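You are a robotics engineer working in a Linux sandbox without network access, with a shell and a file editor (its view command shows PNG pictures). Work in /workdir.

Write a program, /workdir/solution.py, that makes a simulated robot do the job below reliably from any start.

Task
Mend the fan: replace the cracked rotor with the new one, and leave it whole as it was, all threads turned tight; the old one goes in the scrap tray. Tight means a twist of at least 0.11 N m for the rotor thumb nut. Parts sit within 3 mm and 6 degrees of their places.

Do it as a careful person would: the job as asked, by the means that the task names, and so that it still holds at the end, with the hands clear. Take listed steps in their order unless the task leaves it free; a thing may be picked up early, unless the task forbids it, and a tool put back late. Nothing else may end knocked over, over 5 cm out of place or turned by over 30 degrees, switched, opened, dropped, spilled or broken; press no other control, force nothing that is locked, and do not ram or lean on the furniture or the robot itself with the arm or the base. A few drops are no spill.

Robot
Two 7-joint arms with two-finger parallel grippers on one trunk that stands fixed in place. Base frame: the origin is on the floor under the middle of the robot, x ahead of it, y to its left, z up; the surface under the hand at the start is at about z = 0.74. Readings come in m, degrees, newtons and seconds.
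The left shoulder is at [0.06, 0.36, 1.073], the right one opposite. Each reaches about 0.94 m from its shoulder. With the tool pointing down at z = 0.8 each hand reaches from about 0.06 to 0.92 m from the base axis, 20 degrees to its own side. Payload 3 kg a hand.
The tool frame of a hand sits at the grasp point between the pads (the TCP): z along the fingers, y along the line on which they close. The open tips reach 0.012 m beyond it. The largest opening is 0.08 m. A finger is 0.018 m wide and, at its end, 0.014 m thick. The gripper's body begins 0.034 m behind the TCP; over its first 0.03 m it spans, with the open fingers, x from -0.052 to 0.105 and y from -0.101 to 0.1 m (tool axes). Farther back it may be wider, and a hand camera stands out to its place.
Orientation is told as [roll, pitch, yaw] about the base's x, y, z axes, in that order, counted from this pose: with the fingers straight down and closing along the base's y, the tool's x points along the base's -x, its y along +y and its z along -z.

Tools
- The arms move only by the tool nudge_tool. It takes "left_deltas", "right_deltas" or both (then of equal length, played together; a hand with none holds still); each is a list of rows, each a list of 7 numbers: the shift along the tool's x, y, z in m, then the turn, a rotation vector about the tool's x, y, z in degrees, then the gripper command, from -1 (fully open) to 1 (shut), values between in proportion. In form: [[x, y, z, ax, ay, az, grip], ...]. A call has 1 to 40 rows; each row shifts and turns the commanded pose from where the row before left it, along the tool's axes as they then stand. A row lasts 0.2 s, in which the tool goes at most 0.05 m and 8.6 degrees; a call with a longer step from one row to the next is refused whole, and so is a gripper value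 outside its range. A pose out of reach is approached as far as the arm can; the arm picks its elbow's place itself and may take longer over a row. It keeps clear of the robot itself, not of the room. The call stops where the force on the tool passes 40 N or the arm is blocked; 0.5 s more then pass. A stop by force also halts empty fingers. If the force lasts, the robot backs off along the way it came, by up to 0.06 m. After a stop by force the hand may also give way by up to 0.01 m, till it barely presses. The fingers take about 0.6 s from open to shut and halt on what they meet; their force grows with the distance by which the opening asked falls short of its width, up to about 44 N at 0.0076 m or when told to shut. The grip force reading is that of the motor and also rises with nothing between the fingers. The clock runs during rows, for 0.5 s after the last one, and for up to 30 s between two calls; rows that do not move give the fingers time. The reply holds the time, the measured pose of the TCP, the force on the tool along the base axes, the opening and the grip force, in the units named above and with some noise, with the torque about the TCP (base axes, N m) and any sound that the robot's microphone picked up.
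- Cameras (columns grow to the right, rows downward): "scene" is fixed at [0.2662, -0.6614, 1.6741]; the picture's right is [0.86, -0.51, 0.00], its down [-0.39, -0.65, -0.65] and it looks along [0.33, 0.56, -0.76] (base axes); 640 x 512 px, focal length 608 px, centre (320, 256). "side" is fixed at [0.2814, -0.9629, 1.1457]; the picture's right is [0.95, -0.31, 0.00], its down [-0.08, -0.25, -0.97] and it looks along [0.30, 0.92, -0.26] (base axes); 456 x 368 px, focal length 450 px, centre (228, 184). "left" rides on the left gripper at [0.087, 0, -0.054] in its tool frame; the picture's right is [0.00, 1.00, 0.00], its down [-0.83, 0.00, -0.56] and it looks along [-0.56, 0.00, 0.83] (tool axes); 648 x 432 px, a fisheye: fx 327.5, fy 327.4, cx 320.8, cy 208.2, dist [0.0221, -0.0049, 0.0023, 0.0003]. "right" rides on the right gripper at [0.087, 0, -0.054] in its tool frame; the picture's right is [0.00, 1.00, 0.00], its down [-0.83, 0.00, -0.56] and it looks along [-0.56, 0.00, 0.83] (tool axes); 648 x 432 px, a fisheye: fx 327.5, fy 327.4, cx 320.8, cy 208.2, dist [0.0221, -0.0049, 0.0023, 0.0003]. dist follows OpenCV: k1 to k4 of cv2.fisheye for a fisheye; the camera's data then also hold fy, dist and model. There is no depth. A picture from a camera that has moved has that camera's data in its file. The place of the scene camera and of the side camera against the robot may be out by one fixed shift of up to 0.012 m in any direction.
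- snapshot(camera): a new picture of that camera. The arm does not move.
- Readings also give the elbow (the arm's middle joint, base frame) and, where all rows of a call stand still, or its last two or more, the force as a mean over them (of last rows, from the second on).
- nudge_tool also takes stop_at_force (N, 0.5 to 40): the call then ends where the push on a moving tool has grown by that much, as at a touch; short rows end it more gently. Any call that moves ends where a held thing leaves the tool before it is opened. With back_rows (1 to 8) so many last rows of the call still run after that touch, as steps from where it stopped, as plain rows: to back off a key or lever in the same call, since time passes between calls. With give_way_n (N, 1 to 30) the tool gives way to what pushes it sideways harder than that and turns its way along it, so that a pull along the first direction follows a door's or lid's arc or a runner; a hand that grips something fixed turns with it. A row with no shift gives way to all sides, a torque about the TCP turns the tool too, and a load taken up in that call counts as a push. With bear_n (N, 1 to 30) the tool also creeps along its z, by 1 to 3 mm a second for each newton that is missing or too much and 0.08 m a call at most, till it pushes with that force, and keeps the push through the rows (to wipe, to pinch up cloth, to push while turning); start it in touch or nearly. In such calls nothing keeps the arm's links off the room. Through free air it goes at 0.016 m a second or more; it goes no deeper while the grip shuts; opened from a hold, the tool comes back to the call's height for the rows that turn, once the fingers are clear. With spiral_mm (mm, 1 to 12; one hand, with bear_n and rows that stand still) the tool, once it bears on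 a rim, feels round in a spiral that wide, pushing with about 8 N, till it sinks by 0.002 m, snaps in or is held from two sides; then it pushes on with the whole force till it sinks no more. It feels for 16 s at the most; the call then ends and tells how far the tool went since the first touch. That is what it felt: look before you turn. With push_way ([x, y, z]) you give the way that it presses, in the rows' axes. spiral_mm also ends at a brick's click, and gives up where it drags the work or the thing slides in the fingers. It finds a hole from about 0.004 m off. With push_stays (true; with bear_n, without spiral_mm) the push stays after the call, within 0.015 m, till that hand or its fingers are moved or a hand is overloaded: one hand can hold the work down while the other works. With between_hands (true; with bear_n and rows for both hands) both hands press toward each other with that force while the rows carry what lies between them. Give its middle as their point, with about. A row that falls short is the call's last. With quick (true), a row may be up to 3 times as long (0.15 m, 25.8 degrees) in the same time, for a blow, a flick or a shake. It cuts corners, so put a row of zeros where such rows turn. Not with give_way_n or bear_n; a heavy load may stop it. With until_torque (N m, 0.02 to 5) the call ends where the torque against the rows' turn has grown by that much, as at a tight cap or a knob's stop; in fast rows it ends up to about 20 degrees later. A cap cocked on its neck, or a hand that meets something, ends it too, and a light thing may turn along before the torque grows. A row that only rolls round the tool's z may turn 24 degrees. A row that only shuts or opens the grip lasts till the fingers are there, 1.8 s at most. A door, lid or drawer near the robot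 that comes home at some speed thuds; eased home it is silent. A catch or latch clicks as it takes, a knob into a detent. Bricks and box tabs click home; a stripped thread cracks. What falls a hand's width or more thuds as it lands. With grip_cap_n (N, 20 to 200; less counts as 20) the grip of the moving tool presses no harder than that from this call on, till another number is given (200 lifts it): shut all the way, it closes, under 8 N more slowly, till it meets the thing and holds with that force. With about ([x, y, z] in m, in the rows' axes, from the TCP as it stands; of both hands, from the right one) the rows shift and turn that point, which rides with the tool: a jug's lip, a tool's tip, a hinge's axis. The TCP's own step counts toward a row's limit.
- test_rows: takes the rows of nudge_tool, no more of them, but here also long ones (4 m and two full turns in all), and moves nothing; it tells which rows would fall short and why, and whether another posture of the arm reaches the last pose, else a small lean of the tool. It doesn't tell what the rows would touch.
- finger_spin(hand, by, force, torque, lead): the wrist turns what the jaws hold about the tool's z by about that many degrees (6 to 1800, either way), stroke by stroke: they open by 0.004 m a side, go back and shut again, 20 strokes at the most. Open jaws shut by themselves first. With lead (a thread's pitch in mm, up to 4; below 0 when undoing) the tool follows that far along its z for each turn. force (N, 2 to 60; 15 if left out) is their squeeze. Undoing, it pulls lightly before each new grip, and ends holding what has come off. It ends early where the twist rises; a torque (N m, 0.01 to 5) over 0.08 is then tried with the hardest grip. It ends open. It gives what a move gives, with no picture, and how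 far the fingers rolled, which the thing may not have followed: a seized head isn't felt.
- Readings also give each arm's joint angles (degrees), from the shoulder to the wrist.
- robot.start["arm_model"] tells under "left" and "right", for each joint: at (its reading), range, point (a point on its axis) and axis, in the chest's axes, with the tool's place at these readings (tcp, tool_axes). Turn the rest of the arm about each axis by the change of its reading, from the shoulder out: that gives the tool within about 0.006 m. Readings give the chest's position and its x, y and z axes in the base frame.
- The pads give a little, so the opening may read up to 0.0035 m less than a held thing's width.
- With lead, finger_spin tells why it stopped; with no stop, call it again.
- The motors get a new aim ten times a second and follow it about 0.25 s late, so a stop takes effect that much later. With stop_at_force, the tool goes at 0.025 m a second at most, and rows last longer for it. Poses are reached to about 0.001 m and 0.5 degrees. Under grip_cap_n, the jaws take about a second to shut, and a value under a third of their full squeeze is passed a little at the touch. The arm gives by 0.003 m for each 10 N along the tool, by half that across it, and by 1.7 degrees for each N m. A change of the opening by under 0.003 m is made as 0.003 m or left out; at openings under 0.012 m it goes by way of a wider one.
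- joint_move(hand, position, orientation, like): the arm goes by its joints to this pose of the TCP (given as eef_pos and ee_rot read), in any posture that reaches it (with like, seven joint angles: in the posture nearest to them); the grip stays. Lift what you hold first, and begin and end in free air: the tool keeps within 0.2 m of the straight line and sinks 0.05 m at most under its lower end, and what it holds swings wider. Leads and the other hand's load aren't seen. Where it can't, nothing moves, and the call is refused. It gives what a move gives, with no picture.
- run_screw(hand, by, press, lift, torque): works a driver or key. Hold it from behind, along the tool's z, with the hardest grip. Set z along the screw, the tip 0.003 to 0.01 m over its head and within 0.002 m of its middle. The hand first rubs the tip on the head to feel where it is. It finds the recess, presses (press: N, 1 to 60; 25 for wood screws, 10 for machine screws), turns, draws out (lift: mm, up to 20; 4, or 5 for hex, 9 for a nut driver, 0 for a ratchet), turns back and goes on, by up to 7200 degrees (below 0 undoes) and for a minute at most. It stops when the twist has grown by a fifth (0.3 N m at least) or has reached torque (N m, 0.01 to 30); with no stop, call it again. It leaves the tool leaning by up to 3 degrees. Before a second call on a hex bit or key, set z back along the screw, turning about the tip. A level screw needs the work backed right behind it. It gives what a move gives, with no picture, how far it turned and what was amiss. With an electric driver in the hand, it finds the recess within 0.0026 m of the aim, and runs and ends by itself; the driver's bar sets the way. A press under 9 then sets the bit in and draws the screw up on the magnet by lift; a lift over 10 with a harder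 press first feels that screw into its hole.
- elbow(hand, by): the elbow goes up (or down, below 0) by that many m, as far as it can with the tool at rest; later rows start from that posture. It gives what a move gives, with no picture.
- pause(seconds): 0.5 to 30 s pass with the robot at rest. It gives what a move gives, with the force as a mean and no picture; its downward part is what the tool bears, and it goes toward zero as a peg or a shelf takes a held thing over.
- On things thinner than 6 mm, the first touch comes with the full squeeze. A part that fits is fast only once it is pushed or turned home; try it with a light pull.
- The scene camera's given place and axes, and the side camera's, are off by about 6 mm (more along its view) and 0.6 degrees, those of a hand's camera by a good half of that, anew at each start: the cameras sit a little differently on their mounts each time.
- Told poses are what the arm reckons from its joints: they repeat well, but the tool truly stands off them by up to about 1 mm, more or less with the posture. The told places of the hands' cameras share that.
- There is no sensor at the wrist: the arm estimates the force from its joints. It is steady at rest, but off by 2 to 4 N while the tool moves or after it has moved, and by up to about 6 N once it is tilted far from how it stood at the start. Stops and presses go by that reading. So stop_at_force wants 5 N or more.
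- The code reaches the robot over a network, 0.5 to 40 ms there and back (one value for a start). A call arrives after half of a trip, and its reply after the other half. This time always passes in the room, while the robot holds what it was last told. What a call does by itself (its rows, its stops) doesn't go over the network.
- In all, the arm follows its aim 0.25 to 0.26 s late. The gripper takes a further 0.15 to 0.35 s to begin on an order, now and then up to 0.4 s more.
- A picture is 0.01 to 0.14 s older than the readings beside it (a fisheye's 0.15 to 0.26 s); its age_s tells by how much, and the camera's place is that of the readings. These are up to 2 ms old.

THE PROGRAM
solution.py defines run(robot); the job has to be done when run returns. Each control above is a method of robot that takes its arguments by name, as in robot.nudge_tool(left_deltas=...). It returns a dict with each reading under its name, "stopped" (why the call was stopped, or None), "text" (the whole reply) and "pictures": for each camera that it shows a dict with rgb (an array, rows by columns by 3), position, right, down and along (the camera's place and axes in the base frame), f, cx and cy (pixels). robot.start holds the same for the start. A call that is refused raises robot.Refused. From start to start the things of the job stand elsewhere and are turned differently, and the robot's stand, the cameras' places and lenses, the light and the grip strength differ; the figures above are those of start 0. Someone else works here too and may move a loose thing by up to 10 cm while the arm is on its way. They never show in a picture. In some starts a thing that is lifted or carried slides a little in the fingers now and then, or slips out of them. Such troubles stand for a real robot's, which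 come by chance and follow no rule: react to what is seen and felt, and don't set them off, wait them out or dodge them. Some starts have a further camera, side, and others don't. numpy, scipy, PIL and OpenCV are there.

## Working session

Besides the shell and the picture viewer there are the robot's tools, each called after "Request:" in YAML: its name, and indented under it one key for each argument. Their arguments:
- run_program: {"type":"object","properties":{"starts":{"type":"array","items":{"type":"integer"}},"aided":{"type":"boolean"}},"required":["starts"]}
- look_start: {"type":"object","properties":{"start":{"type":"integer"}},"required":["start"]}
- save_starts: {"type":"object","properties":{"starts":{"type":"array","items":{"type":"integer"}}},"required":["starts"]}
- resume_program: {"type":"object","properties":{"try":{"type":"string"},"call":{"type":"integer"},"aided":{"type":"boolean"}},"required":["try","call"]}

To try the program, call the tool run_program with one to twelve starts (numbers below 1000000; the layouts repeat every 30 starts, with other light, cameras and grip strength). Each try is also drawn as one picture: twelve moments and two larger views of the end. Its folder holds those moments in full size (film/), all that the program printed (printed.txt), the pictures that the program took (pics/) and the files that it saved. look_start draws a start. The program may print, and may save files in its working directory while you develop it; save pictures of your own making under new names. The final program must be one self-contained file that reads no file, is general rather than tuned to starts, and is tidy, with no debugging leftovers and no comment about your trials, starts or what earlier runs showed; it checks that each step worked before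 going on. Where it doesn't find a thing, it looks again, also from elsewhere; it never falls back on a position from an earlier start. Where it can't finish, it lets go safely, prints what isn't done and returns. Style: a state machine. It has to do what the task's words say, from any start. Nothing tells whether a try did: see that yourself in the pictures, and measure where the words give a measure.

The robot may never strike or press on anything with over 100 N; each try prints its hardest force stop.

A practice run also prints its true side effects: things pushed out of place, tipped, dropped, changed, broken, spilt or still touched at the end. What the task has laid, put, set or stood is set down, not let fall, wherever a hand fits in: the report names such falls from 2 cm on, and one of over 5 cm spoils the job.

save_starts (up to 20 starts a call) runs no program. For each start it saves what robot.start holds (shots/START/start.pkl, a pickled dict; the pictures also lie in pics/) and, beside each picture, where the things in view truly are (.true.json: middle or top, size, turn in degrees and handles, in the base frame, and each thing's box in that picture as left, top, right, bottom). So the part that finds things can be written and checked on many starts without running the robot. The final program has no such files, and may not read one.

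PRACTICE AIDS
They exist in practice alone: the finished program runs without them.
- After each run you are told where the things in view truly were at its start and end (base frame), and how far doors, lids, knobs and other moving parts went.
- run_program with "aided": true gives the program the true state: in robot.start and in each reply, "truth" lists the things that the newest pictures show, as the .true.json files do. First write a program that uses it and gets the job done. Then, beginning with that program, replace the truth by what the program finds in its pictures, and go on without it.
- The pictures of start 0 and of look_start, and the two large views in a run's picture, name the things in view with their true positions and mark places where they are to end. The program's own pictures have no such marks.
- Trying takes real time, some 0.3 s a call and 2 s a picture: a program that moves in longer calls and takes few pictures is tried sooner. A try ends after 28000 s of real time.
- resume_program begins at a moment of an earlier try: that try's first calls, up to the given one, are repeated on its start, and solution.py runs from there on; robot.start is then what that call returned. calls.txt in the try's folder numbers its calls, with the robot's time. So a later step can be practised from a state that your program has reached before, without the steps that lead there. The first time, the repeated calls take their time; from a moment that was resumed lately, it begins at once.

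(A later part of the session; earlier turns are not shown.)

Request:
run_program:
  starts: [2,4,5,6,8,9,11,12,13,14,15,16]
  aided: true

```text
start 2: the program ran to its end; ended at 1107 s after 601 calls; force stops 0; side effects: none; picture: runs/034_start2/film.png
truly, at the start (base frame, m): new rotor middle [0.69, 0.205, 0.757], turned -117.0 degrees; fan guard middle [0.51, -0.05, 0.912], turned -90.0 degrees; rotor thumb nut middle [0.51, -0.05, 0.904], turned -90.0 degrees; guard clip middle [0.51, 0.068, 0.897], turned -90.0 degrees; guard clip middle [0.51, -0.168, 0.897], turned -90.0 degrees; cracked rotor middle [0.51, -0.057, 0.877], turned -90.0 degrees; tfan scrap top [0.451, -0.356, 0.744], turned -109.0 degrees; table fan middle [0.51, -0.05, 0.823], turned -90.0 degrees; scrap tray middle [0.451, -0.356, 0.751], turned -109.0 degrees
truly, at the end (base frame, m): new rotor middle [0.505, -0.048, 0.877], turned -99.0 degrees; fan guard middle [0.506, -0.041, 0.912], turned -98.0 degrees; rotor thumb nut middle [0.506, -0.041, 0.904], turned -101.0 degrees; guard clip middle [0.524, 0.076, 0.897], turned -99.0 degrees; guard clip middle [0.488, -0.157, 0.897], turned -100.0 degrees; cracked rotor middle [0.45, -0.363, 0.761], turned -89.0 degrees; tfan scrap top [0.451, -0.356, 0.744], turned -109.0 degrees; scrap tray middle [0.451, -0.356, 0.751], turned -109.0 degrees; leaflet middle [0.818, -0.452, 0.873], turned -88.0 degrees
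KIND drag
DRAG before lift_guard by 0.029 miss 0.0280 turn 0.5
DRAG before undo_nut by 0.041 miss 0.0388 turn 2.6
DRAG before scrap_rotor by 0.041 miss 0.0386 turn -8.1
DRAG before fit_rotor by 0.022 miss 0.0226 turn 1.5
The fan is mended.
calls 601 pics 132 t 1107.4 cpu 58

start 4: the program ran to its end; ended at 1078 s after 565 calls; force stops 0; side effects: none; picture: runs/034_start4/film.png
truly, at the start (base frame, m): new rotor middle [0.484, 0.344, 0.757], turned 115.0 degrees; fan guard middle [0.46, 0.05, 0.912], turned -90.0 degrees; rotor thumb nut middle [0.46, 0.05, 0.904], turned -90.0 degrees; guard clip middle [0.46, 0.168, 0.897], turned -90.0 degrees; guard clip middle [0.46, -0.068, 0.897], turned -90.0 degrees; cracked rotor middle [0.46, 0.044, 0.877], turned -90.0 degrees; tfan scrap top [0.52, -0.287, 0.744], turned -89.0 degrees; table fan middle [0.46, 0.05, 0.823], turned -90.0 degrees; leaflet middle [0.769, -0.251, 0.873], turned -99.0 degrees
truly, at the end (base frame, m): new rotor middle [0.455, 0.053, 0.877], turned 148.0 degrees; fan guard middle [0.46, 0.05, 0.912], turned -92.0 degrees; rotor thumb nut middle [0.461, 0.05, 0.904], turned -127.0 degrees; guard clip middle [0.465, 0.168, 0.897], turned -107.0 degrees; guard clip middle [0.457, -0.068, 0.897], turned -92.0 degrees; cracked rotor middle [0.52, -0.293, 0.761], turned -90.0 degrees; tfan scrap top [0.52, -0.287, 0.744], turned -89.0 degrees; scrap tray middle [0.52, -0.287, 0.751], turned -89.0 degrees; leaflet middle [0.769, -0.251, 0.873], turned -99.0 degrees
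KIND guard
DROP guard at r 0.18 z 0.99 -> [0.572, 0.243, 0.775] r 0.22 tilt 5
Trouble trying to lift the guard off: the left hand has lost its hold.
The fan is mended.
calls 565 pics 123 t 1077.8 cpu 68

start 5: the program ran to its end; ended at 3845 s after 2021 calls; force stops 0; side effects: none; picture: runs/034_start5/film.png
truly, at the start (base frame, m): new rotor middle [0.562, 0.337, 0.757], turned -80.0 degrees; fan guard middle [0.56, 0.1, 0.912], turned -90.0 degrees; rotor thumb nut middle [0.56, 0.1, 0.904], turned -90.0 degrees; guard clip middle [0.56, 0.218, 0.897], turned -90.0 degrees; guard clip middle [0.56, -0.018, 0.897], turned -90.0 degrees; cracked rotor middle [0.56, 0.094, 0.877], turned -90.0 degrees; tfan scrap top [0.571, -0.228, 0.744], turned -127.0 degrees; table fan middle [0.56, 0.1, 0.823], turned -90.0 degrees; scrap tray middle [0.571, -0.228, 0.751], turned -127.0 degrees
truly, at the end (base frame, m): new rotor middle [0.543, 0.117, 0.877], turned 30.0 degrees; fan guard middle [0.537, 0.114, 0.912], turned -91.0 degrees; rotor thumb nut middle [0.538, 0.113, 0.904], turned -105.0 degrees; guard clip middle [0.665, 0.034, 0.75], turned -110.0 degrees; guard clip middle [0.537, -0.005, 0.897], turned -107.0 degrees; cracked rotor middle [0.578, -0.231, 0.761], turned -90.0 degrees; tfan scrap top [0.577, -0.223, 0.744], turned -129.0 degrees; scrap tray middle [0.577, -0.223, 0.751], turned -129.0 degrees; leaflet middle [0.852, -0.294, 0.873], turned -84.0 degrees
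KIND clip
DROP right clip at r 0.15 z 0.93 -> [0.558, -0.077, 0.75] r 0.18 tilt 0
Trouble trying to pull the clips off: the right hand has lost its hold.
Trouble trying to put things in order: the right clip can't be stood up.
Trouble trying to put things in order: the right clip can't be stood up.
Trouble trying to push the clips on: the right clip doesn't sit right.
Trouble trying to push the clips on: the left hand has lost its hold.
Trouble trying to put things in order: the left clip can't be stood up.
Trouble trying to put things in order: the left clip can't be stood up.
Trouble trying to put things in order: the left clip can't be stood up.
Trouble trying to put things in order: the left clip can't be stood up.
Trouble trying to put things in order: there is no way to get at the left clip.
Trouble trying to put things in order: there is no way to get at the left clip.
Trouble trying to put things in order: there is no way to get at the left clip.
Not done: push the clips on; check the work.
calls 2021 pics 411 t 3844.8 cpu 821

start 6: the program ran to its end; ended at 1164 s after 643 calls; force stops 0; side effects: none; picture: runs/034_start6/film.png
truly, at the start (base frame, m): new rotor middle [0.659, 0.387, 0.757], turned -171.0 degrees; fan guard middle [0.51, 0.1, 0.912], turned -90.0 degrees; rotor thumb nut middle [0.51, 0.1, 0.904], turned -90.0 degrees; guard clip middle [0.51, 0.218, 0.897], turned -90.0 degrees; guard clip middle [0.51, -0.018, 0.897], turned -90.0 degrees; cracked rotor middle [0.51, 0.094, 0.877], turned -90.0 degrees; tfan scrap top [0.461, -0.164, 0.744], turned -81.0 degrees; leaflet middle [0.814, -0.173, 0.873], turned -94.0 degrees; table fan middle [0.51, 0.1, 0.823], turned -90.0 degrees; scrap tray middle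 [0.461, -0.164, 0.751], turned -81.0 degrees
truly, at the end (base frame, m): new rotor middle [0.506, 0.106, 0.877], turned 143.0 degrees; fan guard middle [0.512, 0.103, 0.912], turned -97.0 degrees; rotor thumb nut middle [0.511, 0.103, 0.904], turned -99.0 degrees; guard clip middle [0.526, 0.22, 0.897], turned -79.0 degrees; guard clip middle [0.497, -0.014, 0.897], turned -96.0 degrees; cracked rotor middle [0.461, -0.172, 0.761], turned -90.0 degrees; tfan scrap top [0.461, -0.164, 0.744], turned -81.0 degrees; scrap tray middle [0.461, -0.164, 0.751], turned -81.0 degrees; leaflet middle [0.814, -0.173, 0.873], turned -94.0 degrees
KIND guard
DROP guard at r 0.20 z 0.99 -> [0.511, 0.298, 0.844] r 0.20 tilt 39
Trouble trying to lift the guard off: the left hand has lost its hold.
The fan is mended.
calls 643 pics 144 t 1164.3 cpu 80

start 8: the program ran to its end; ended at 1517 s after 938 calls; force stops 0; side effects: none; picture: runs/034_start8/film.png
truly, at the start (base frame, m): new rotor middle [0.494, 0.391, 0.757], turned -11.0 degrees; fan guard middle [0.46, 0.1, 0.912], turned -90.0 degrees; rotor thumb nut middle [0.46, 0.1, 0.904], turned -90.0 degrees; guard clip middle [0.46, 0.218, 0.897], turned -90.0 degrees; guard clip middle [0.46, -0.018, 0.897], turned -90.0 degrees; cracked rotor middle [0.46, 0.094, 0.877], turned -90.0 degrees; tfan scrap top [0.513, -0.212, 0.744], turned -110.0 degrees; leaflet middle [0.765, -0.108, 0.873], turned -88.0 degrees; table fan middle [0.46, 0.1, 0.823], turned -90.0 degrees
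truly, at the end (base frame, m): new rotor middle [0.464, 0.072, 0.877], turned 55.0 degrees; fan guard middle [0.459, 0.067, 0.912], turned -66.0 degrees; rotor thumb nut middle [0.46, 0.067, 0.904], turned 89.0 degrees; guard clip middle [0.411, 0.175, 0.897], turned -67.0 degrees; guard clip middle [0.509, -0.04, 0.897], turned -67.0 degrees; cracked rotor middle [0.506, -0.209, 0.761], turned 150.0 degrees; tfan scrap top [0.513, -0.212, 0.744], turned -110.0 degrees; scrap tray middle [0.513, -0.212, 0.751], turned -110.0 degrees
KIND nut
DROP thumb nut at r 0.11 z 0.95 -> [0.368, 0.192, 0.75] r 0.13 tilt 180
Trouble trying to undo the thumb nut: the left hand has lost its hold.
Trouble trying to lay the cracked rotor in the scrap tray: the cracked rotor can't be gripped on the fan.
The fan is mended.
calls 938 pics 183 t 1516.9 cpu 202

start 9: the program ran to its end; ended at 1058 s after 570 calls; force stops 0; side effects: none; picture: runs/034_start9/film.png
truly, at the start (base frame, m): new rotor middle [0.468, 0.464, 0.757], turned -137.0 degrees; fan guard middle [0.46, 0.1, 0.912], turned -90.0 degrees; rotor thumb nut middle [0.46, 0.1, 0.904], turned -90.0 degrees; guard clip middle [0.46, 0.218, 0.897], turned -90.0 degrees; guard clip middle [0.46, -0.018, 0.897], turned -90.0 degrees; cracked rotor middle [0.46, 0.094, 0.877], turned -90.0 degrees; tfan scrap top [0.39, -0.176, 0.744], turned -86.0 degrees; leaflet middle [0.74, -0.21, 0.873], turned -95.0 degrees; table fan middle [0.46, 0.1, 0.823], turned -90.0 degrees; scrap tray middle [0.39, -0.176, 0.751], turned -86.0 degrees
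truly, at the end (base frame, m): new rotor middle [0.463, 0.095, 0.877], turned -93.0 degrees; fan guard middle [0.463, 0.101, 0.912], turned -93.0 degrees; rotor thumb nut middle [0.463, 0.101, 0.904], turned -99.0 degrees; guard clip middle [0.468, 0.219, 0.897], turned -119.0 degrees; guard clip middle [0.457, -0.017, 0.897], turned -64.0 degrees; cracked rotor middle [0.39, -0.183, 0.761], turned -85.0 degrees; tfan scrap top [0.39, -0.176, 0.744], turned -86.0 degrees; scrap tray middle [0.39, -0.176, 0.751], turned -86.0 degrees; leaflet middle [0.74, -0.21, 0.873], turned -95.0 degrees
KIND clip
DROP left clip at r 0.15 z 0.93 -> [0.504, 0.322, 0.75] r 0.23 tilt 0
Trouble trying to pull the clips off: the left hand has lost its hold.
The fan is mended.
calls 570 pics 128 t 1057.7 cpu 60

start 11: the program ran to its end; ended at 1880 s after 992 calls; force stops 0; side effects: none; picture: runs/034_start11/film.png
truly, at the start (base frame, m): new rotor middle [0.653, 0.33, 0.757], turned -73.0 degrees; fan guard middle [0.56, 0.0, 0.912], turned -90.0 degrees; rotor thumb nut middle [0.56, 0.0, 0.904], turned -90.0 degrees; guard clip middle [0.56, 0.118, 0.897], turned -90.0 degrees; guard clip middle [0.56, -0.118, 0.897], turned -90.0 degrees; cracked rotor middle [0.56, -0.006, 0.877], turned -90.0 degrees; tfan scrap top [0.57, -0.32, 0.744], turned -111.0 degrees; scrap tray middle [0.57, -0.32, 0.751], turned -111.0 degrees; table fan middle [0.56, 0.0, 0.823], turned -90.0 degrees; leaflet middle [0.84, -0.272, 0.873], turned -93.0 degrees
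truly, at the end (base frame, m): new rotor middle [0.653, 0.33, 0.757], turned -73.0 degrees; fan guard middle [0.55, 0.026, 0.912], turned -98.0 degrees; rotor thumb nut middle [0.549, 0.025, 0.904], turned -98.0 degrees; guard clip middle [0.566, 0.142, 0.897], turned -98.0 degrees; guard clip middle [0.581, -0.121, 0.749], turned 24.0 degrees; cracked rotor middle [0.548, 0.018, 0.877], turned -98.0 degrees; tfan scrap top [0.57, -0.321, 0.744], turned -111.0 degrees; scrap tray middle [0.57, -0.321, 0.751], turned -111.0 degrees; leaflet middle [0.84, -0.272, 0.873], turned -93.0 degrees
KIND clip
DROP right clip at r 0.15 z 0.93 -> [0.581, -0.121, 0.749] r 0.12 tilt 90
Trouble trying to pull the clips off: the right hand has lost its hold.
Trouble trying to put things in order: the right clip can't be stood up.
Trouble trying to put things in order: the right clip can't be stood up.
Trouble trying to put things in order: the right clip can't be stood up.
Trouble trying to put things in order: the right clip can't be stood up.
Trouble trying to put things in order: there is no way to get at the right clip.
Trouble trying to put things in order: there is no way to get at the right clip.
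Trouble trying to put things in order: there is no way to get at the right clip.
Trouble trying to put things in order: there is no way to get at the right clip.
Not done: pull the clips off; lift the guard off; undo the thumb nut; lay the cracked rotor in the scrap tray; put the new rotor on; screw the thumb nut on; tighten the thumb nut; put the guard on; push the clips on; check the work.
calls 992 pics 207 t 1880.5 cpu 372

start 12: the program ran to its end; ended at 1118 s after 567 calls; force stops 0; side effects: none; picture: runs/034_start12/film.png
truly, at the start (base frame, m): new rotor middle [0.549, 0.297, 0.757], turned 127.0 degrees; fan guard middle [0.51, 0.0, 0.912], turned -90.0 degrees; rotor thumb nut middle [0.51, 0.0, 0.904], turned -90.0 degrees; guard clip middle [0.51, 0.118, 0.897], turned -90.0 degrees; guard clip middle [0.51, -0.118, 0.897], turned -90.0 degrees; cracked rotor middle [0.51, -0.006, 0.877], turned -90.0 degrees; tfan scrap top [0.422, -0.33, 0.744], turned -53.0 degrees; leaflet middle [0.775, -0.33, 0.873], turned -87.0 degrees; scrap tray middle [0.422, -0.33, 0.751], turned -53.0 degrees; table fan middle [0.51, 0.0, 0.823], turned -90.0 degrees
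truly, at the end (base frame, m): new rotor middle [0.504, 0.002, 0.877], turned 146.0 degrees; fan guard middle [0.51, -0.001, 0.912], turned -94.0 degrees; rotor thumb nut middle [0.51, -0.001, 0.904], turned -124.0 degrees; guard clip middle [0.721, 0.211, 0.75], turned -91.0 degrees; guard clip middle [0.648, -0.352, 0.749], turned -59.0 degrees; cracked rotor middle [0.421, -0.336, 0.761], turned -89.0 degrees; tfan scrap top [0.422, -0.33, 0.744], turned -53.0 degrees; scrap tray middle [0.422, -0.33, 0.751], turned -53.0 degrees; leaflet middle [0.775, -0.33, 0.873], turned -87.0 degrees
KIND clip
DROP right clip at r 0.15 z 0.96 -> [0.648, -0.352, 0.749] r 0.38 tilt 90
Trouble trying to push the clips on: the right hand has lost its hold.
Trouble trying to put things in order: there is no way to get at the right clip.
Trouble trying to put things in order: there is no way to get at the right clip.
Trouble trying to put things in order: there is no way to get at the right clip.
Trouble trying to put things in order: there is no way to get at the right clip.
Trouble trying to put things in order: there is no way to get at the right clip.
Trouble trying to put things in order: there is no way to get at the right clip.
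Trouble trying to put things in order: there is no way to get at the right clip.
Trouble trying to put things in order: there is no way to get at the right clip.
Not done: push the clips on; check the work.
calls 567 pics 138 t 1117.6 cpu 110

start 13: the program ran to its end; ended at 1138 s after 616 calls; force stops 0; side effects: none; picture: runs/034_start13/film.png
truly, at the start (base frame, m): new rotor middle [0.521, 0.344, 0.757], turned -177.0 degrees; fan guard middle [0.56, 0.0, 0.912], turned -90.0 degrees; rotor thumb nut middle [0.56, 0.0, 0.904], turned -90.0 degrees; guard clip middle [0.56, 0.118, 0.897], turned -90.0 degrees; guard clip middle [0.56, -0.118, 0.897], turned -90.0 degrees; cracked rotor middle [0.56, -0.006, 0.877], turned -90.0 degrees; tfan scrap top [0.525, -0.294, 0.744], turned -60.0 degrees; scrap tray middle [0.525, -0.294, 0.751], turned -60.0 degrees; table fan middle [0.56, 0.0, 0.823], turned -90.0 degrees
truly, at the end (base frame, m): new rotor middle [0.555, 0.005, 0.877], turned 148.0 degrees; fan guard middle [0.561, 0.001, 0.912], turned -93.0 degrees; rotor thumb nut middle [0.561, 0.001, 0.904], turned -141.0 degrees; guard clip middle [0.566, 0.119, 0.897], turned -93.0 degrees; guard clip middle [0.555, -0.117, 0.897], turned -14.0 degrees; cracked rotor middle [0.524, -0.3, 0.761], turned -90.0 degrees; tfan scrap top [0.525, -0.294, 0.744], turned -60.0 degrees; scrap tray middle [0.525, -0.294, 0.751], turned -60.0 degrees; leaflet middle [0.877, -0.398, 0.873], turned -93.0 degrees
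KIND clip
DROP right clip at r 0.14 z 0.93 -> [0.456, -0.291, 0.753] r 0.31 tilt 90
Trouble trying to pull the clips off: the right hand has lost its hold.
The fan is mended.
calls 616 pics 141 t 1137.6 cpu 68

start 14: the program ran to its end; ended at 1165 s after 618 calls; force stops 0; side effects: none; picture: runs/034_start14/film.png
truly, at the start (base frame, m): new rotor middle [0.639, 0.285, 0.757], turned -94.0 degrees; fan guard middle [0.56, 0.0, 0.912], turned -90.0 degrees; rotor thumb nut middle [0.56, 0.0, 0.904], turned -90.0 degrees; guard clip middle [0.56, 0.118, 0.897], turned -90.0 degrees; guard clip middle [0.56, -0.118, 0.897], turned -90.0 degrees; cracked rotor middle [0.56, -0.007, 0.877], turned -90.0 degrees; tfan scrap top [0.531, -0.291, 0.744], turned -73.0 degrees; scrap tray middle [0.531, -0.291, 0.751], turned -73.0 degrees; leaflet middle [0.843, -0.315, 0.873], turned -84.0 degrees
truly, at the end (base frame, m): new rotor middle [0.56, -0.008, 0.877], turned -95.0 degrees; fan guard middle [0.559, -0.002, 0.912], turned 84.0 degrees; rotor thumb nut middle [0.56, -0.001, 0.904], turned -95.0 degrees; guard clip middle [0.572, 0.116, 0.897], turned -95.0 degrees; guard clip middle [0.548, -0.118, 0.897], turned -102.0 degrees; cracked rotor middle [0.533, -0.298, 0.761], turned -86.0 degrees; tfan scrap top [0.531, -0.291, 0.744], turned -73.0 degrees; scrap tray middle [0.531, -0.291, 0.751], turned -73.0 degrees; leaflet middle [0.843, -0.315, 0.873], turned -84.0 degrees
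KIND guard
DROP guard at r 0.17 z 0.99 -> [0.543, 0.149, 0.851] r 0.15 tilt 44
Trouble trying to lift the guard off: the left hand has lost its hold.
The fan is mended.
calls 618 pics 140 t 1165.3 cpu 88

start 15: the program ran to its end; ended at 1144 s after 635 calls; force stops 0; side effects: none; picture: runs/034_start15/film.png
truly, at the start (base frame, m): new rotor middle [0.585, 0.27, 0.757], turned 105.0 degrees; fan guard middle [0.51, -0.1, 0.912], turned -90.0 degrees; rotor thumb nut middle [0.51, -0.1, 0.904], turned -90.0 degrees; guard clip middle [0.51, 0.018, 0.897], turned -90.0 degrees; guard clip middle [0.51, -0.218, 0.897], turned -90.0 degrees; cracked rotor middle [0.51, -0.106, 0.877], turned -90.0 degrees; tfan scrap top [0.554, -0.357, 0.744], turned -83.0 degrees; scrap tray middle [0.554, -0.357, 0.751], turned -83.0 degrees; table fan middle [0.51, -0.1, 0.823], turned -90.0 degrees; leaflet middle [0.801, -0.337, 0.873], turned -95.0 degrees
truly, at the end (base frame, m): new rotor middle [0.507, -0.097, 0.877], turned 143.0 degrees; fan guard middle [0.512, -0.1, 0.912], turned -97.0 degrees; rotor thumb nut middle [0.512, -0.1, 0.904], turned -111.0 degrees; guard clip middle [0.526, 0.017, 0.897], turned -98.0 degrees; guard clip middle [0.498, -0.217, 0.897], turned -98.0 degrees; cracked rotor middle [0.555, -0.365, 0.761], turned -90.0 degrees; tfan scrap top [0.554, -0.357, 0.744], turned -83.0 degrees; scrap tray middle [0.554, -0.357, 0.751], turned -83.0 degrees; leaflet middle [0.804, -0.341, 0.873], turned -96.0 degrees
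KIND guard
DROP guard at r 0.19 z 0.99 -> [0.705, -0.019, 0.769] r 0.21 tilt 0
Trouble trying to lift the guard off: the left hand has lost its hold.
The fan is mended.
calls 635 pics 139 t 1143.7 cpu 87

start 16: the program ran to its end; ended at 1458 s after 839 calls; force stops 0; side effects: none; picture: runs/034_start16/film.png
truly, at the start (base frame, m): new rotor middle [0.485, 0.269, 0.757], turned -11.0 degrees; fan guard middle [0.56, 0.0, 0.912], turned -90.0 degrees; rotor thumb nut middle [0.56, 0.0, 0.904], turned -90.0 degrees; guard clip middle [0.56, 0.118, 0.897], turned -90.0 degrees; guard clip middle [0.56, -0.118, 0.897], turned -90.0 degrees; cracked rotor middle [0.56, -0.006, 0.877], turned -90.0 degrees; tfan scrap top [0.467, -0.265, 0.744], turned -86.0 degrees; table fan middle [0.56, 0.0, 0.823], turned -90.0 degrees; scrap tray middle [0.467, -0.265, 0.751], turned -86.0 degrees
truly, at the end (base frame, m): new rotor middle [0.578, 0.028, 0.877], turned 50.0 degrees; fan guard middle [0.574, 0.024, 0.912], turned -70.0 degrees; rotor thumb nut middle [0.573, 0.023, 0.904], turned -76.0 degrees; guard clip middle [0.532, 0.133, 0.897], turned 0.0 degrees; guard clip middle [0.615, -0.088, 0.897], turned -71.0 degrees; cracked rotor middle [0.469, -0.273, 0.761], turned -90.0 degrees; tfan scrap top [0.467, -0.265, 0.744], turned -86.0 degrees; scrap tray middle [0.467, -0.265, 0.751], turned -86.0 degrees
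KIND drag
DRAG before lift_guard by 0.034 miss 0.0311 turn 2.6
DRAG before undo_nut by 0.037 miss 0.0352 turn 0.1
DRAG before scrap_rotor by 0.038 miss 0.0311 turn 19.0
DRAG before fit_rotor by 0.013 miss 0.0120 turn 1.0
Trouble trying to push the clips on: the left hand has lost its hold.
Trouble trying to put things in order: the left clip can't be stood up.
The fan is mended.
calls 839 pics 191 t 1457.6 cpu 95
```

```bash
cd /workdir; for s in 2 16; do grep -A32 "^#drag_fan" runs/034_start$s/log.txt | grep -E "^#drag_fan|^>   t|^!" | cut -c1-130 | awk '/drag_fan/{n++} n<=(s==2?4:3)' s=$s | grep -B1 -A3 -E "w 0.0(42|27|26|37|36|0)" | head -24; echo; done
```

```text
>   t 200.8 l [0.5088, -0.0508, 0.9417] [0.2, -0.2, -0.1] F [0.4, 2.0, 0.7] Mz 0.06 w 0.0642 j7 49.1
>   t 202.4 l [0.5087, -0.0509, 0.9416] [0.2, -0.2, -0.1] F [0.4, 2.0, 0.8] Mz 0.08 w 0.0422 j7 49.1
>   t 204.5 l [0.4847, -0.0497, 0.9488] [0.0, -0.5, 0.1] F [8.5, 1.8, 10.3] Mz -0.06 w 0.0422 j7 50.2
>   t 205.4 l [0.4846, -0.0501, 0.9488] [0.1, -0.5, 0.1] F [8.0, 1.7, 10.3] Mz -0.06 w 0.0422 j7 50.2
>   t 206.1 l [0.4839, -0.0497, 0.9491] [0.1, -0.4, 0.1] F [7.4, 1.5, 6.7] Mz -0.12 w 0.0422 j7 50.2
>   t 206.8 l [0.4839, -0.0495, 0.9491] [0.0, -0.3, 0.1] F [6.8, 1.0, 4.9] Mz -0.1 w 0.0422 j7 50.1
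>   t 208.9 l [0.486, -0.0487, 0.9506] [0.0, -0.4, 0.1] F [0.5, 1.1, -1.7] Mz -0.05 w 0.0642 j7 49.9
>   t 210.4 l [0.4805, -0.0501, 0.9955] [0.2, 0.0, 0.2] F [-0.9, 1.0, -1.0] Mz -0.08 w 0.0642 j7 48.7
>   t 211.1 l [0.5088, -0.05, 0.9884] [-0.1, 0.3, 0.1] F [-1.6, 1.4, -0.9] Mz 0.04 w 0.0642 j7 47.2
--
>   t 249.6 l [0.5086, -0.0504, 0.9105] [0.4, 0.2, 0.2] F [0.7, 2.6, 1.2] Mz 0.09 w 0.0642 j7 48.8
>   t 251.1 l [0.5086, -0.0503, 0.9102] [0.4, 0.2, 0.2] F [-0.1, 2.4, 0.5] Mz 0.18 w 0.0273 j7 48.8
>   t 253.6 l [0.5396, -0.0718, 0.9206] [0.9, 0.2, 0.4] F [-10.1, 11.5, 22.8] Mz -0.07 w 0.0279 j7 49.0
>   t 254.5 l [0.5396, -0.072, 0.9206] [0.8, 0.2, 0.4] F [-10.2, 11.6, 22.9] Mz -0.06 w 0.0279 j7 49.0
>   t 255.5 l [0.5389, -0.0712, 0.9204] [0.5, 0.2, 0.3] F [-7.0, 8.0, 10.9] Mz -0.01 w 0.0279 j7 48.7
>   t 256.2 l [0.5387, -0.0716, 0.9204] [0.6, 0.2, 0.3] F [-5.9, 7.7, 6.8] Mz 0.0 w 0.0279 j7 48.7
>   t 256.9 l [0.539, -0.0715, 0.9204] [0.6, 0.3, 0.3] F [-5.5, 6.8, 2.7] Mz -0.11 w 0.0279 j7 48.7
>   t 258.4 l [0.5389, -0.072, 0.92] [0.8, 0.4, 0.3] F [-1.7, 2.6, 0.3] Mz -0.01 w 0.0499 j7 48.7
>   t 259.7 l [0.5403, -0.072, 0.9713] [-0.3, 0.2, 0.2] F [0.6, 1.8, -0.5] Mz -0.22 w 0.0499 j7 47.0
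>   t 260.7 l [0.5082, -0.0504, 0.9565] [0.1, -0.2, 0.7] F [1.4, -0.3, 0.8] Mz 0.06 w 0.0499 j7 48.0
--
>   t 508.7 l [0.5074, -0.0528, 0.8947] [0.1, -0.1, 3.0] F [-0.2, 0.9, 2.8] Mz 0.07 w 0.0642 j7 46.6
>   t 510.0 l [0.5075, -0.0529, 0.895] [0.1, -0.1, 3.0] F [-0.1, 0.9, 2.9] Mz 0.07 w 0.0372 j7 46.6
>   t 512.7 l [0.536, -0.0305, 0.9066] [-1.5, -0.3, 2.7] F [-9.0, -7.5, 18.8] Mz -0.17 w 0.0374 j7 41.5

>   t 205.3 l [0.5613, 0.0011, 0.9432] [0.2, -0.1, 0.2] F [-0.9, -0.3, 0.3] Mz 0.24 w 0.0644 j7 43.1
>   t 207.0 l [0.5609, 0.0006, 0.9432] [0.2, -0.1, 0.2] F [-1.1, -0.6, 0.2] Mz 0.14 w 0.0423 j7 43.2
>   t 209.3 l [0.5811, 0.0214, 0.951] [-1.5, -0.4, -0.1] F [-4.5, -10.0, 10.4] Mz -0.07 w 0.0426 j7 38.6
>   t 210.3 l [0.5811, 0.0214, 0.951] [-1.5, -0.4, -0.1] F [-4.4, -9.9, 10.4] Mz -0.08 w 0.0426 j7 38.6
>   t 211.0 l [0.5807, 0.0225, 0.9512] [-1.6, -0.4, -0.1] F [-4.3, -9.6, 5.7] Mz -0.15 w 0.0426 j7 38.4
>   t 213.3 l [0.5801, 0.019, 0.9519] [-1.7, -0.5, -0.2] F [-0.7, -4.8, -1.1] Mz 0.06 w 0.0653 j7 38.7
>   t 214.7 l [0.5815, 0.0263, 0.9965] [-0.1, 0.3, 0.3] F [0.3, -0.1, -1.4] Mz -0.1 w 0.0646 j7 38.1
>   t 215.6 l [0.5613, 0.0003, 0.9873] [0.1, -0.4, 0.4] F [0.5, 0.3, 0.2] Mz 0.12 w 0.0646 j7 42.0
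--
>   t 255.9 l [0.5653, 0.0008, 0.9098] [0.2, -0.2, 3.1] F [-0.7, 0.0, 0.9] Mz 0.09 w 0.0644 j7 45.3
>   t 257.2 l [0.5654, 0.0007, 0.9096] [0.1, -0.2, 3.1] F [-0.2, -0.8, 0.9] Mz 0.12 w 0.0273 j7 45.3
>   t 259.8 l [0.5574, -0.0271, 0.9186] [2.0, -0.7, 3.3] F [2.7, 14.5, 17.2] Mz 0.02 w 0.0283 j7 49.6
>   t 260.8 l [0.5574, -0.0273, 0.9186] [1.9, -0.7, 3.3] F [2.8, 14.4, 17.5] Mz 0.03 w 0.0283 j7 49.6
>   t 261.7 l [0.5568, -0.0278, 0.919] [1.9, -0.6, 3.3] F [2.3, 13.0, 11.9] Mz 0.0 w 0.0283 j7 49.5
--
>   t 505.6 l [0.565, 0.0001, 0.8945] [-0.2, 0.0, 3.6] F [-0.6, 0.0, 0.4] Mz 0.27 w 0.0642 j7 39.1
>   t 507.2 l [0.565, 0.0, 0.8947] [0.1, 0.4, 3.6] F [0.0, 0.2, 0.5] Mz 0.28 w 0.0372 j7 39.1
>   t 509.8 l [0.5478, 0.0273, 0.9045] [-1.0, -1.2, 3.8] F [8.6, -4.6, 14.9] Mz 0.04 w 0.0373 j7 38.1
>   t 510.7 l [0.5477, 0.0273, 0.9044] [-0.9, -1.2, 3.8] F [8.2, -4.2, 14.8] Mz 0.05 w 0.0373 j7 38.2
>   t 511.5 l [0.5466, 0.0284, 0.9047] [-0.7, -1.1, 3.7] F [6.7, -4.1, 9.0] Mz 0.04 w 0.0373 j7 38.2
>   t 512.2 l [0.5458, 0.0293, 0.9051] [-0.5, -0.9, 3.7] F [5.6, -3.2, 5.3] Mz 0.11 w 0.0373 j7 38.2
>   t 514.2 l [0.5467, 0.0287, 0.9059] [-0.8, -1.2, 3.9] F [-1.1, 0.7, -0.5] Mz 0.01 w 0.0593 j7 38.3
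>   t 515.6 l [0.5431, 0.03, 0.9504] [-0.2, -0.4, 3.9] F [-1.8, 1.0, -1.3] Mz -0.09 w 0.0593 j7 38.4
>   t 516.5 l [0.5642, -0.0007, 0.9577] [0.2, 0.1, 3.4] F [-0.8, 0.3, -0.5] Mz 0.02 w 0.0593 j7 39.2
```

```bash
cd /workdir; f(){ awk '/DROP|lost its hold/{on=1} on' runs/034_start$1/log.txt | grep -E "^#.*(choose_grasp|confirm|examine ->|make_room|drag_fan|TROUBLE|put_aside|lower)|^! .*stopped" | sed 's/the force on the tool.*//; s/  */ /g' | cut -c1-150; }; f 11 | head -42
```

```text
# take_off TROUBLE the right hand has lost its hold 
# remove TROUBLE the right hand has lost its hold 
#pull_clips TROUBLE the right hand has lost its hold 
# examine -> True (0.5853 -0.1312 0.7485 y114.9 t90.0) err 0.0 -1.1 10.5 truetilt 90 sup 0.98 pic25
# examine -> True (0.5769 -0.1134 0.7485 y114.5 t90.0) err 0.1 -1.5 10.5 truetilt 90 sup 1.00 pic28
# choose_grasp right clip -> None pic28
# make_room right clip [call 111 t 150.3]
# choose_grasp right clip new rotor -> None pic28
# drag_fan left [0.55528548 0.039983 0.883 ] [call 111 t 150.3]
# examine -> True (0.5849 -0.1313 0.7485 y114.3 t90.0) err -0.2 -1.2 10.5 truetilt 90 sup 1.00 pic33
# choose_grasp right clip -> None pic33
# make_room right clip [call 136 t 199.7]
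# choose_grasp right clip new rotor -> None pic33
# drag_fan left [0.55367439 0.03972229 0.883 ] [call 136 t 199.7]
# examine -> True (0.5772 -0.1131 0.7485 y112.8 t90.0) err 0.1 -1.3 10.5 truetilt 90 sup 0.99 pic38
# choose_grasp right clip -> None pic38
# make_room right clip [call 161 t 248.8]
# choose_grasp right clip new rotor -> None pic38
# drag_fan left [0.55516049 0.03996518 0.883 ] [call 161 t 248.8]
# examine -> True (0.5773 -0.1131 0.7485 y113.6 t90.0) err 0.3 -1.3 10.5 truetilt 90 sup 1.00 pic43
# choose_grasp right clip -> None pic43
# make_room right clip [call 187 t 299.7]
# choose_grasp right clip new rotor -> None pic43
# drag_fan left [0.55513427 0.0399614 0.883 ] [call 187 t 299.7]
# examine -> True (0.5768 -0.1135 0.7485 y115.0 t90.0) err 0.0 -1.6 10.5 truetilt 90 sup 0.98 pic48
# choose_grasp right clip -> None pic48
# make_room right clip [call 212 t 350.9]
# choose_grasp right clip new rotor -> None pic48
# drag_fan left [0.55532568 0.03998865 0.883 ] [call 212 t 350.9]
# examine -> True (0.5768 -0.1132 0.7485 y114.5 t90.0) err -0.0 -1.3 10.5 truetilt 90 sup 0.99 pic53
# choose_grasp right clip -> None pic53
# make_room right clip [call 238 t 400.9]
# choose_grasp right clip new rotor -> None pic53
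# drag_fan left [0.55530645 0.03998595 0.883 ] [call 238 t 400.9]
# examine -> True (0.5769 -0.1133 0.7485 y114.2 t90.0) err 0.0 -1.4 10.5 truetilt 90 sup 1.00 pic58
# choose_grasp right clip -> None pic58
# make_room right clip [call 263 t 450.7]
# choose_grasp right clip new rotor -> None pic58
# drag_fan left [0.55526789 0.03998052 0.883 ] [call 263 t 450.7]
# examine -> True (0.5772 -0.1131 0.7485 y112.8 t90.0) err 0.1 -1.3 10.5 truetilt 90 sup 0.99 pic63
# choose_grasp right clip -> None pic63
# make_room right clip [call 289 t 499.4]
```

```bash
cd /workdir; f(){ awk '/DROP|lost its hold/{on=1} on' runs/034_start$1/log.txt | grep -E "^#.*(choose_grasp|examine ->|make_room|drag_fan|TROUBLE|choose_place|lower|confirm.*False|grasp -> False|pick_up ->)|^! .*stopped" | sed 's/the force on the tool.*//; s/  */ /g; s/\[call.*//' | cut -c1-140; }; f 12 | head -12; echo; f 16 | grep -v "^!" | head -44; echo; f 5 | grep -v "^!" | awk '/left hand has lost/{on=1} on' | head -24
```

```text
# offer TROUBLE the right hand has lost its hold 
# fit_clip TROUBLE the right hand has lost its hold 
#fit_clips TROUBLE the right hand has lost its hold 
# examine -> False (0.5036 -0.1199 0.8830 y86.5 t0.0) err -144.4 232.1 145.0 truetilt 90 sup 0.15 pic110
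# examine -> False (0.5036 -0.1199 0.8830 y86.5 t0.0) err -144.4 232.1 145.0 truetilt 90 sup 0.18 pic113
# examine -> False (0.5036 -0.1199 0.8830 y86.5 t0.0) err -144.4 232.1 145.0 truetilt 90 pic113
# examine -> True (0.6549 -0.3477 0.7485 y31.3 t90.0) err -1.7 -0.9 10.5 truetilt 90 sup 1.00 pic117
# choose_grasp right clip -> None pic117
# make_room right clip 
# choose_grasp right clip cracked rotor -> None pic117
# make_room TROUBLE there is no way to get at the right clip 
# make_ready TROUBLE there is no way to get at the right clip 

# fit_clip TROUBLE the left hand has lost its hold 
#fit_clips TROUBLE the left hand has lost its hold 
# examine -> True (0.5152 0.3088 0.7485 y-13.1 t90.0) err 0.5 0.0 10.5 truetilt 90 sup 0.97 pic123
# examine -> True (0.5154 0.3086 0.7485 y-13.3 t90.0) err 0.7 -0.1 10.5 truetilt 90 sup 0.97 pic126
# choose_grasp left clip -> [left (0.5028 0.3116 0.7555 y-13.3 t25.0)] pic126
# confirm left clip -> False (0.5162 0.3083 0.7485 y-13.4 t90.0) err 1.5 -0.4 10.5 truetilt 90 sup 0.23 pic128
# grasp -> False sup 0.88 pic128
# pick_up -> False sup 0.88 pic128
# examine -> True (0.5154 0.3086 0.7485 y-13.6 t90.0) err 0.7 -0.0 10.5 truetilt 90 sup 0.94 pic131
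# choose_grasp left clip -> [left (0.5028 0.3117 0.7555 y166.4 t0.0)] pic131
# confirm left clip -> False (0.5145 0.3084 0.7485 y-13.4 t90.0) err -0.2 -0.3 10.5 truetilt 90 sup 0.33 pic133
# grasp -> False sup 0.83 pic133
# pick_up -> False sup 0.83 pic133
# examine -> True (0.5154 0.3086 0.7485 y-13.6 t90.0) err 0.7 -0.0 10.5 truetilt 90 sup 0.93 pic136
# choose_grasp left clip -> [left (0.5028 0.3117 0.7555 y-13.6 t0.0)] pic136
# pick_up -> True sup 0.97 pic139
# choose_place -> (0.5100 0.5400 0.7559 y-12.6 t0.1) pic139
# lower -> -0.0008 pic140
# examine -> True (0.5236 0.5368 0.7485 y-13.4 t90.0) err 0.9 0.2 10.5 truetilt 90 sup 0.93 pic143
# choose_grasp left clip -> [left (0.5109 0.5399 0.7555 y-13.4 t25.0)] pic143
# confirm left clip -> False (0.5247 0.5366 0.7485 y-12.7 t90.0) err 1.9 -0.2 10.5 truetilt 90 sup 0.28 pic145
# grasp -> False sup 0.83 pic145
# pick_up -> False sup 0.83 pic145
# examine -> True (0.5235 0.5366 0.7485 y-14.8 t90.0) err 0.8 0.2 10.5 truetilt 90 sup 0.91 pic148
# choose_grasp left clip -> [left (0.5109 0.5399 0.7555 y-14.8 t0.0)] pic148
# pick_up -> True sup 0.95 pic151
# choose_place -> (0.5100 0.5400 0.7566 y-13.4 t0.0) pic151
# lower -> -0.0003 pic152
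# examine -> True (0.5236 0.5361 0.7485 y-12.7 t90.0) err 0.8 -0.7 10.5 truetilt 90 sup 0.89 pic155
# choose_grasp left clip -> [left (0.5109 0.5390 0.7555 y-12.7 t25.0)] pic155
# confirm left clip -> False (0.5247 0.5358 0.7485 y-12.8 t90.0) err 1.9 -0.9 10.5 truetilt 90 sup 0.33 pic157
# grasp -> False sup 0.87 pic157
# pick_up -> False sup 0.87 pic157
# examine -> True (0.5237 0.5359 0.7485 y-13.9 t90.0) err 1.0 -0.7 10.5 truetilt 90 sup 0.87 pic160
# choose_grasp left clip -> [left (0.5110 0.5391 0.7555 y-13.9 t0.0)] pic160
# pick_up -> True sup 0.93 pic163
# choose_place -> (0.5100 0.5400 0.7556 y0.7 t0.2) pic163
# lower -> -0.0001 pic164
# examine -> True (0.5225 0.5406 0.7485 y1.7 t90.0) err 1.5 0.3 10.5 truetilt 90 sup 1.00 pic167
# choose_grasp left clip -> [left (0.5095 0.5402 0.7555 y1.7 t25.0)] pic167
# pick_up -> True sup 0.93 pic170
# choose_place -> (0.5100 0.5400 0.7572 y-1.4 t45.0) pic170
# lower -> -0.0032 pic171
# make_ready TROUBLE the left clip can't be stood up 

# offer TROUBLE the left hand has lost its hold 
# fit_clip TROUBLE the left hand has lost its hold 
#fit_clips TROUBLE the left hand has lost its hold 
# examine -> False (0.5764 0.2405 0.8830 y-97.3 t0.0) err -88.6 206.5 143.0 sup 0.17 pic231
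# examine -> False (0.5764 0.2405 0.8830 y-97.3 t0.0) err -88.6 206.5 143.0 sup 0.12 pic234
# examine -> False (0.5764 0.2405 0.8830 y-97.3 t0.0) err -88.6 206.5 143.0 pic234
# examine -> False (0.5764 0.2405 0.8830 y-97.3 t0.0) err -88.6 206.5 143.0 sup 0.44 pic238
# examine -> False (0.5764 0.2405 0.8830 y-97.3 t0.0) err -88.6 206.5 143.0 sup 0.42 pic241
# examine -> False (0.5764 0.2405 0.8830 y-97.3 t0.0) err -88.6 206.5 143.0 pic241
# examine -> False (0.5764 0.2405 0.8830 y-97.3 t0.0) err -88.6 206.5 143.0 pic241
# examine -> True (0.6652 0.0341 0.7400 y-0.0 t0.0) err 0.2 0.1 0.0 sup 0.96 pic245
# choose_grasp left clip -> None pic245
# make_room left clip 
# choose_grasp left clip cracked rotor -> None pic245
# drag_fan left [0.52258109 0.11555313 0.883 ] 
# examine -> True (0.6654 0.0341 0.7400 y-0.0 t0.0) err 0.4 0.1 0.0 sup 0.87 pic250
# choose_grasp left clip -> None pic250
# make_room left clip 
# choose_grasp left clip cracked rotor -> None pic250
# drag_fan left [0.52256698 0.1155284 0.883 ] 
# examine -> True (0.6652 0.0340 0.7400 y-0.0 t0.0) err 0.2 -0.0 0.0 sup 0.93 pic255
# choose_grasp left clip -> None pic255
# make_room left clip 
# choose_grasp left clip cracked rotor -> None pic255
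```

View /workdir/runs/034_start12/film.png

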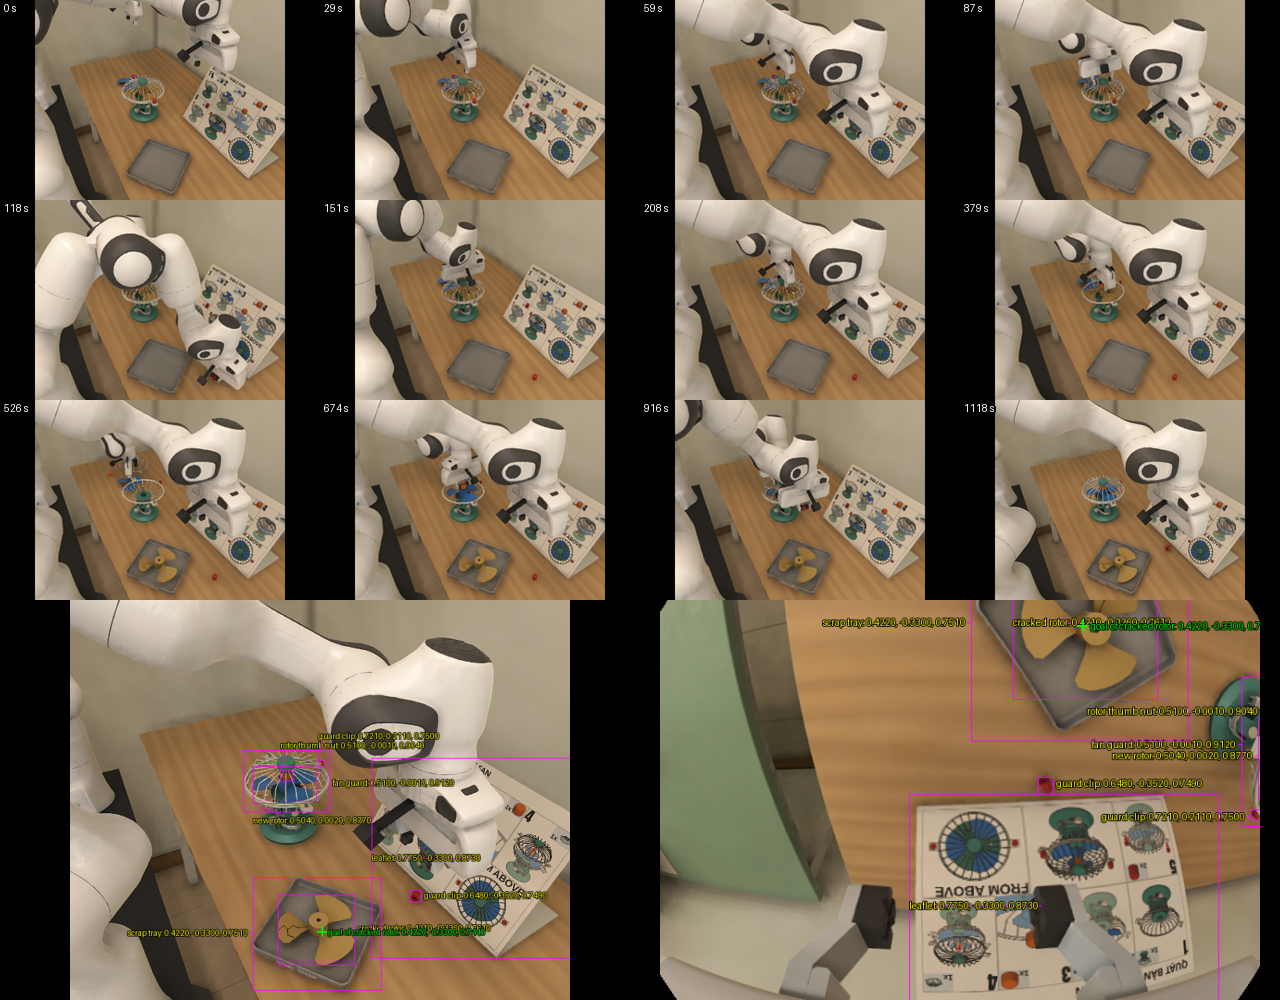

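```bash
cd /workdir && ls && wc -l src/*.py && diff -r src_redesign2 src; cat build.sh
```

```text
build.sh
dev
dev_old
pics
runs
shots
solution.py
src
src_base
src_redesign1
src_redesign2
start0
   21 src/p0_head.py
  295 src/p1_see.py
  248 src/p2_parts.py
  210 src/p3_hand.py
   70 src/p4_bench.py
  587 src/p5_skills.py
  263 src/p6_job.py
 1694 total
diff -r src_redesign2/p5_skills.py src/p5_skills.py
5a6
> FAN_PLAY = 0.04  # how far the fan may be drawn from its place
35a37
>         self.fan_place = None  # where the fan was found
160a163
>                 self.fan_place = pose.p
266,268c269,272
<         for _ in range(2):
<             if hand.pose.p[2] > pose.p[2] + 0.003:
<                 hand.feel(part.pose * offset)
---
>         before = math.inf
>         while pose.p[2] + 0.003 < hand.pose.p[2] < before - 0.002:  # the force reading may stop it in free air
>             before = hand.pose.p[2]
>             hand.feel(part.pose * offset)
363c367
<         """Takes away the rotor or the guard that keeps the hands from a small part."""
---
>         """Takes away the rotor or the guard that keeps the hands from a part, or draws the fan's cage off it."""
372c376,392
<         raise Trouble(f"there is no way to get at the {part.name}")
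---
>         aside = self.fan_place + FAN_PLAY * unit((self.fan_place - part.pose.p) * [1, 1, 0])
>         if part.caged or gap(part.pose.p, self.fan_place) > 0.2 or gap(aside, self.fan.pose.p) < 0.015:
>             raise Trouble(f"there is no way to get at the {part.name}")
>         self.drag_fan(self.guard.hand, aside)
> 
>     def drag_fan(self, hand, place):
>         """Slides the fan over the table by the topmost thing on its axis."""
>         self.see_fan(hand)
>         tops = [part.pose.p[2] + part.grasp for part in (self.guard, self.nut, self.old, self.new) if part.seated]
>         grip = self.fan.pose.at_height(max(tops, default=RIM + 0.02))
>         hand.opening = self.guard.opening
>         hand.feel(grip)
>         if hand.pose.p[2] < grip.p[2] + 0.003:
>             hand.jaws(0)
>             hand.move(Pose(place, grip.R).at_height(hand.pose.p[2]), 0.004)
>         self.withdraw(hand)
>         self.see_fan(hand)
#!/bin/bash
# usage: build.sh [dev [extra.py]]
cd /workdir; python - "$@" <<'PY'
import glob,sys
s='\n\n'.join(open(f).read() for f in sorted(glob.glob('src/p*.py')))
if len(sys.argv)>1: s+=open('dev/log.py').read()
for f in sys.argv[2:]: s+=open(f).read()
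open('solution.py','w').write(s); compile(s,'solution.py','exec'); print(len(s.split('\n')),'lines')
PY
```

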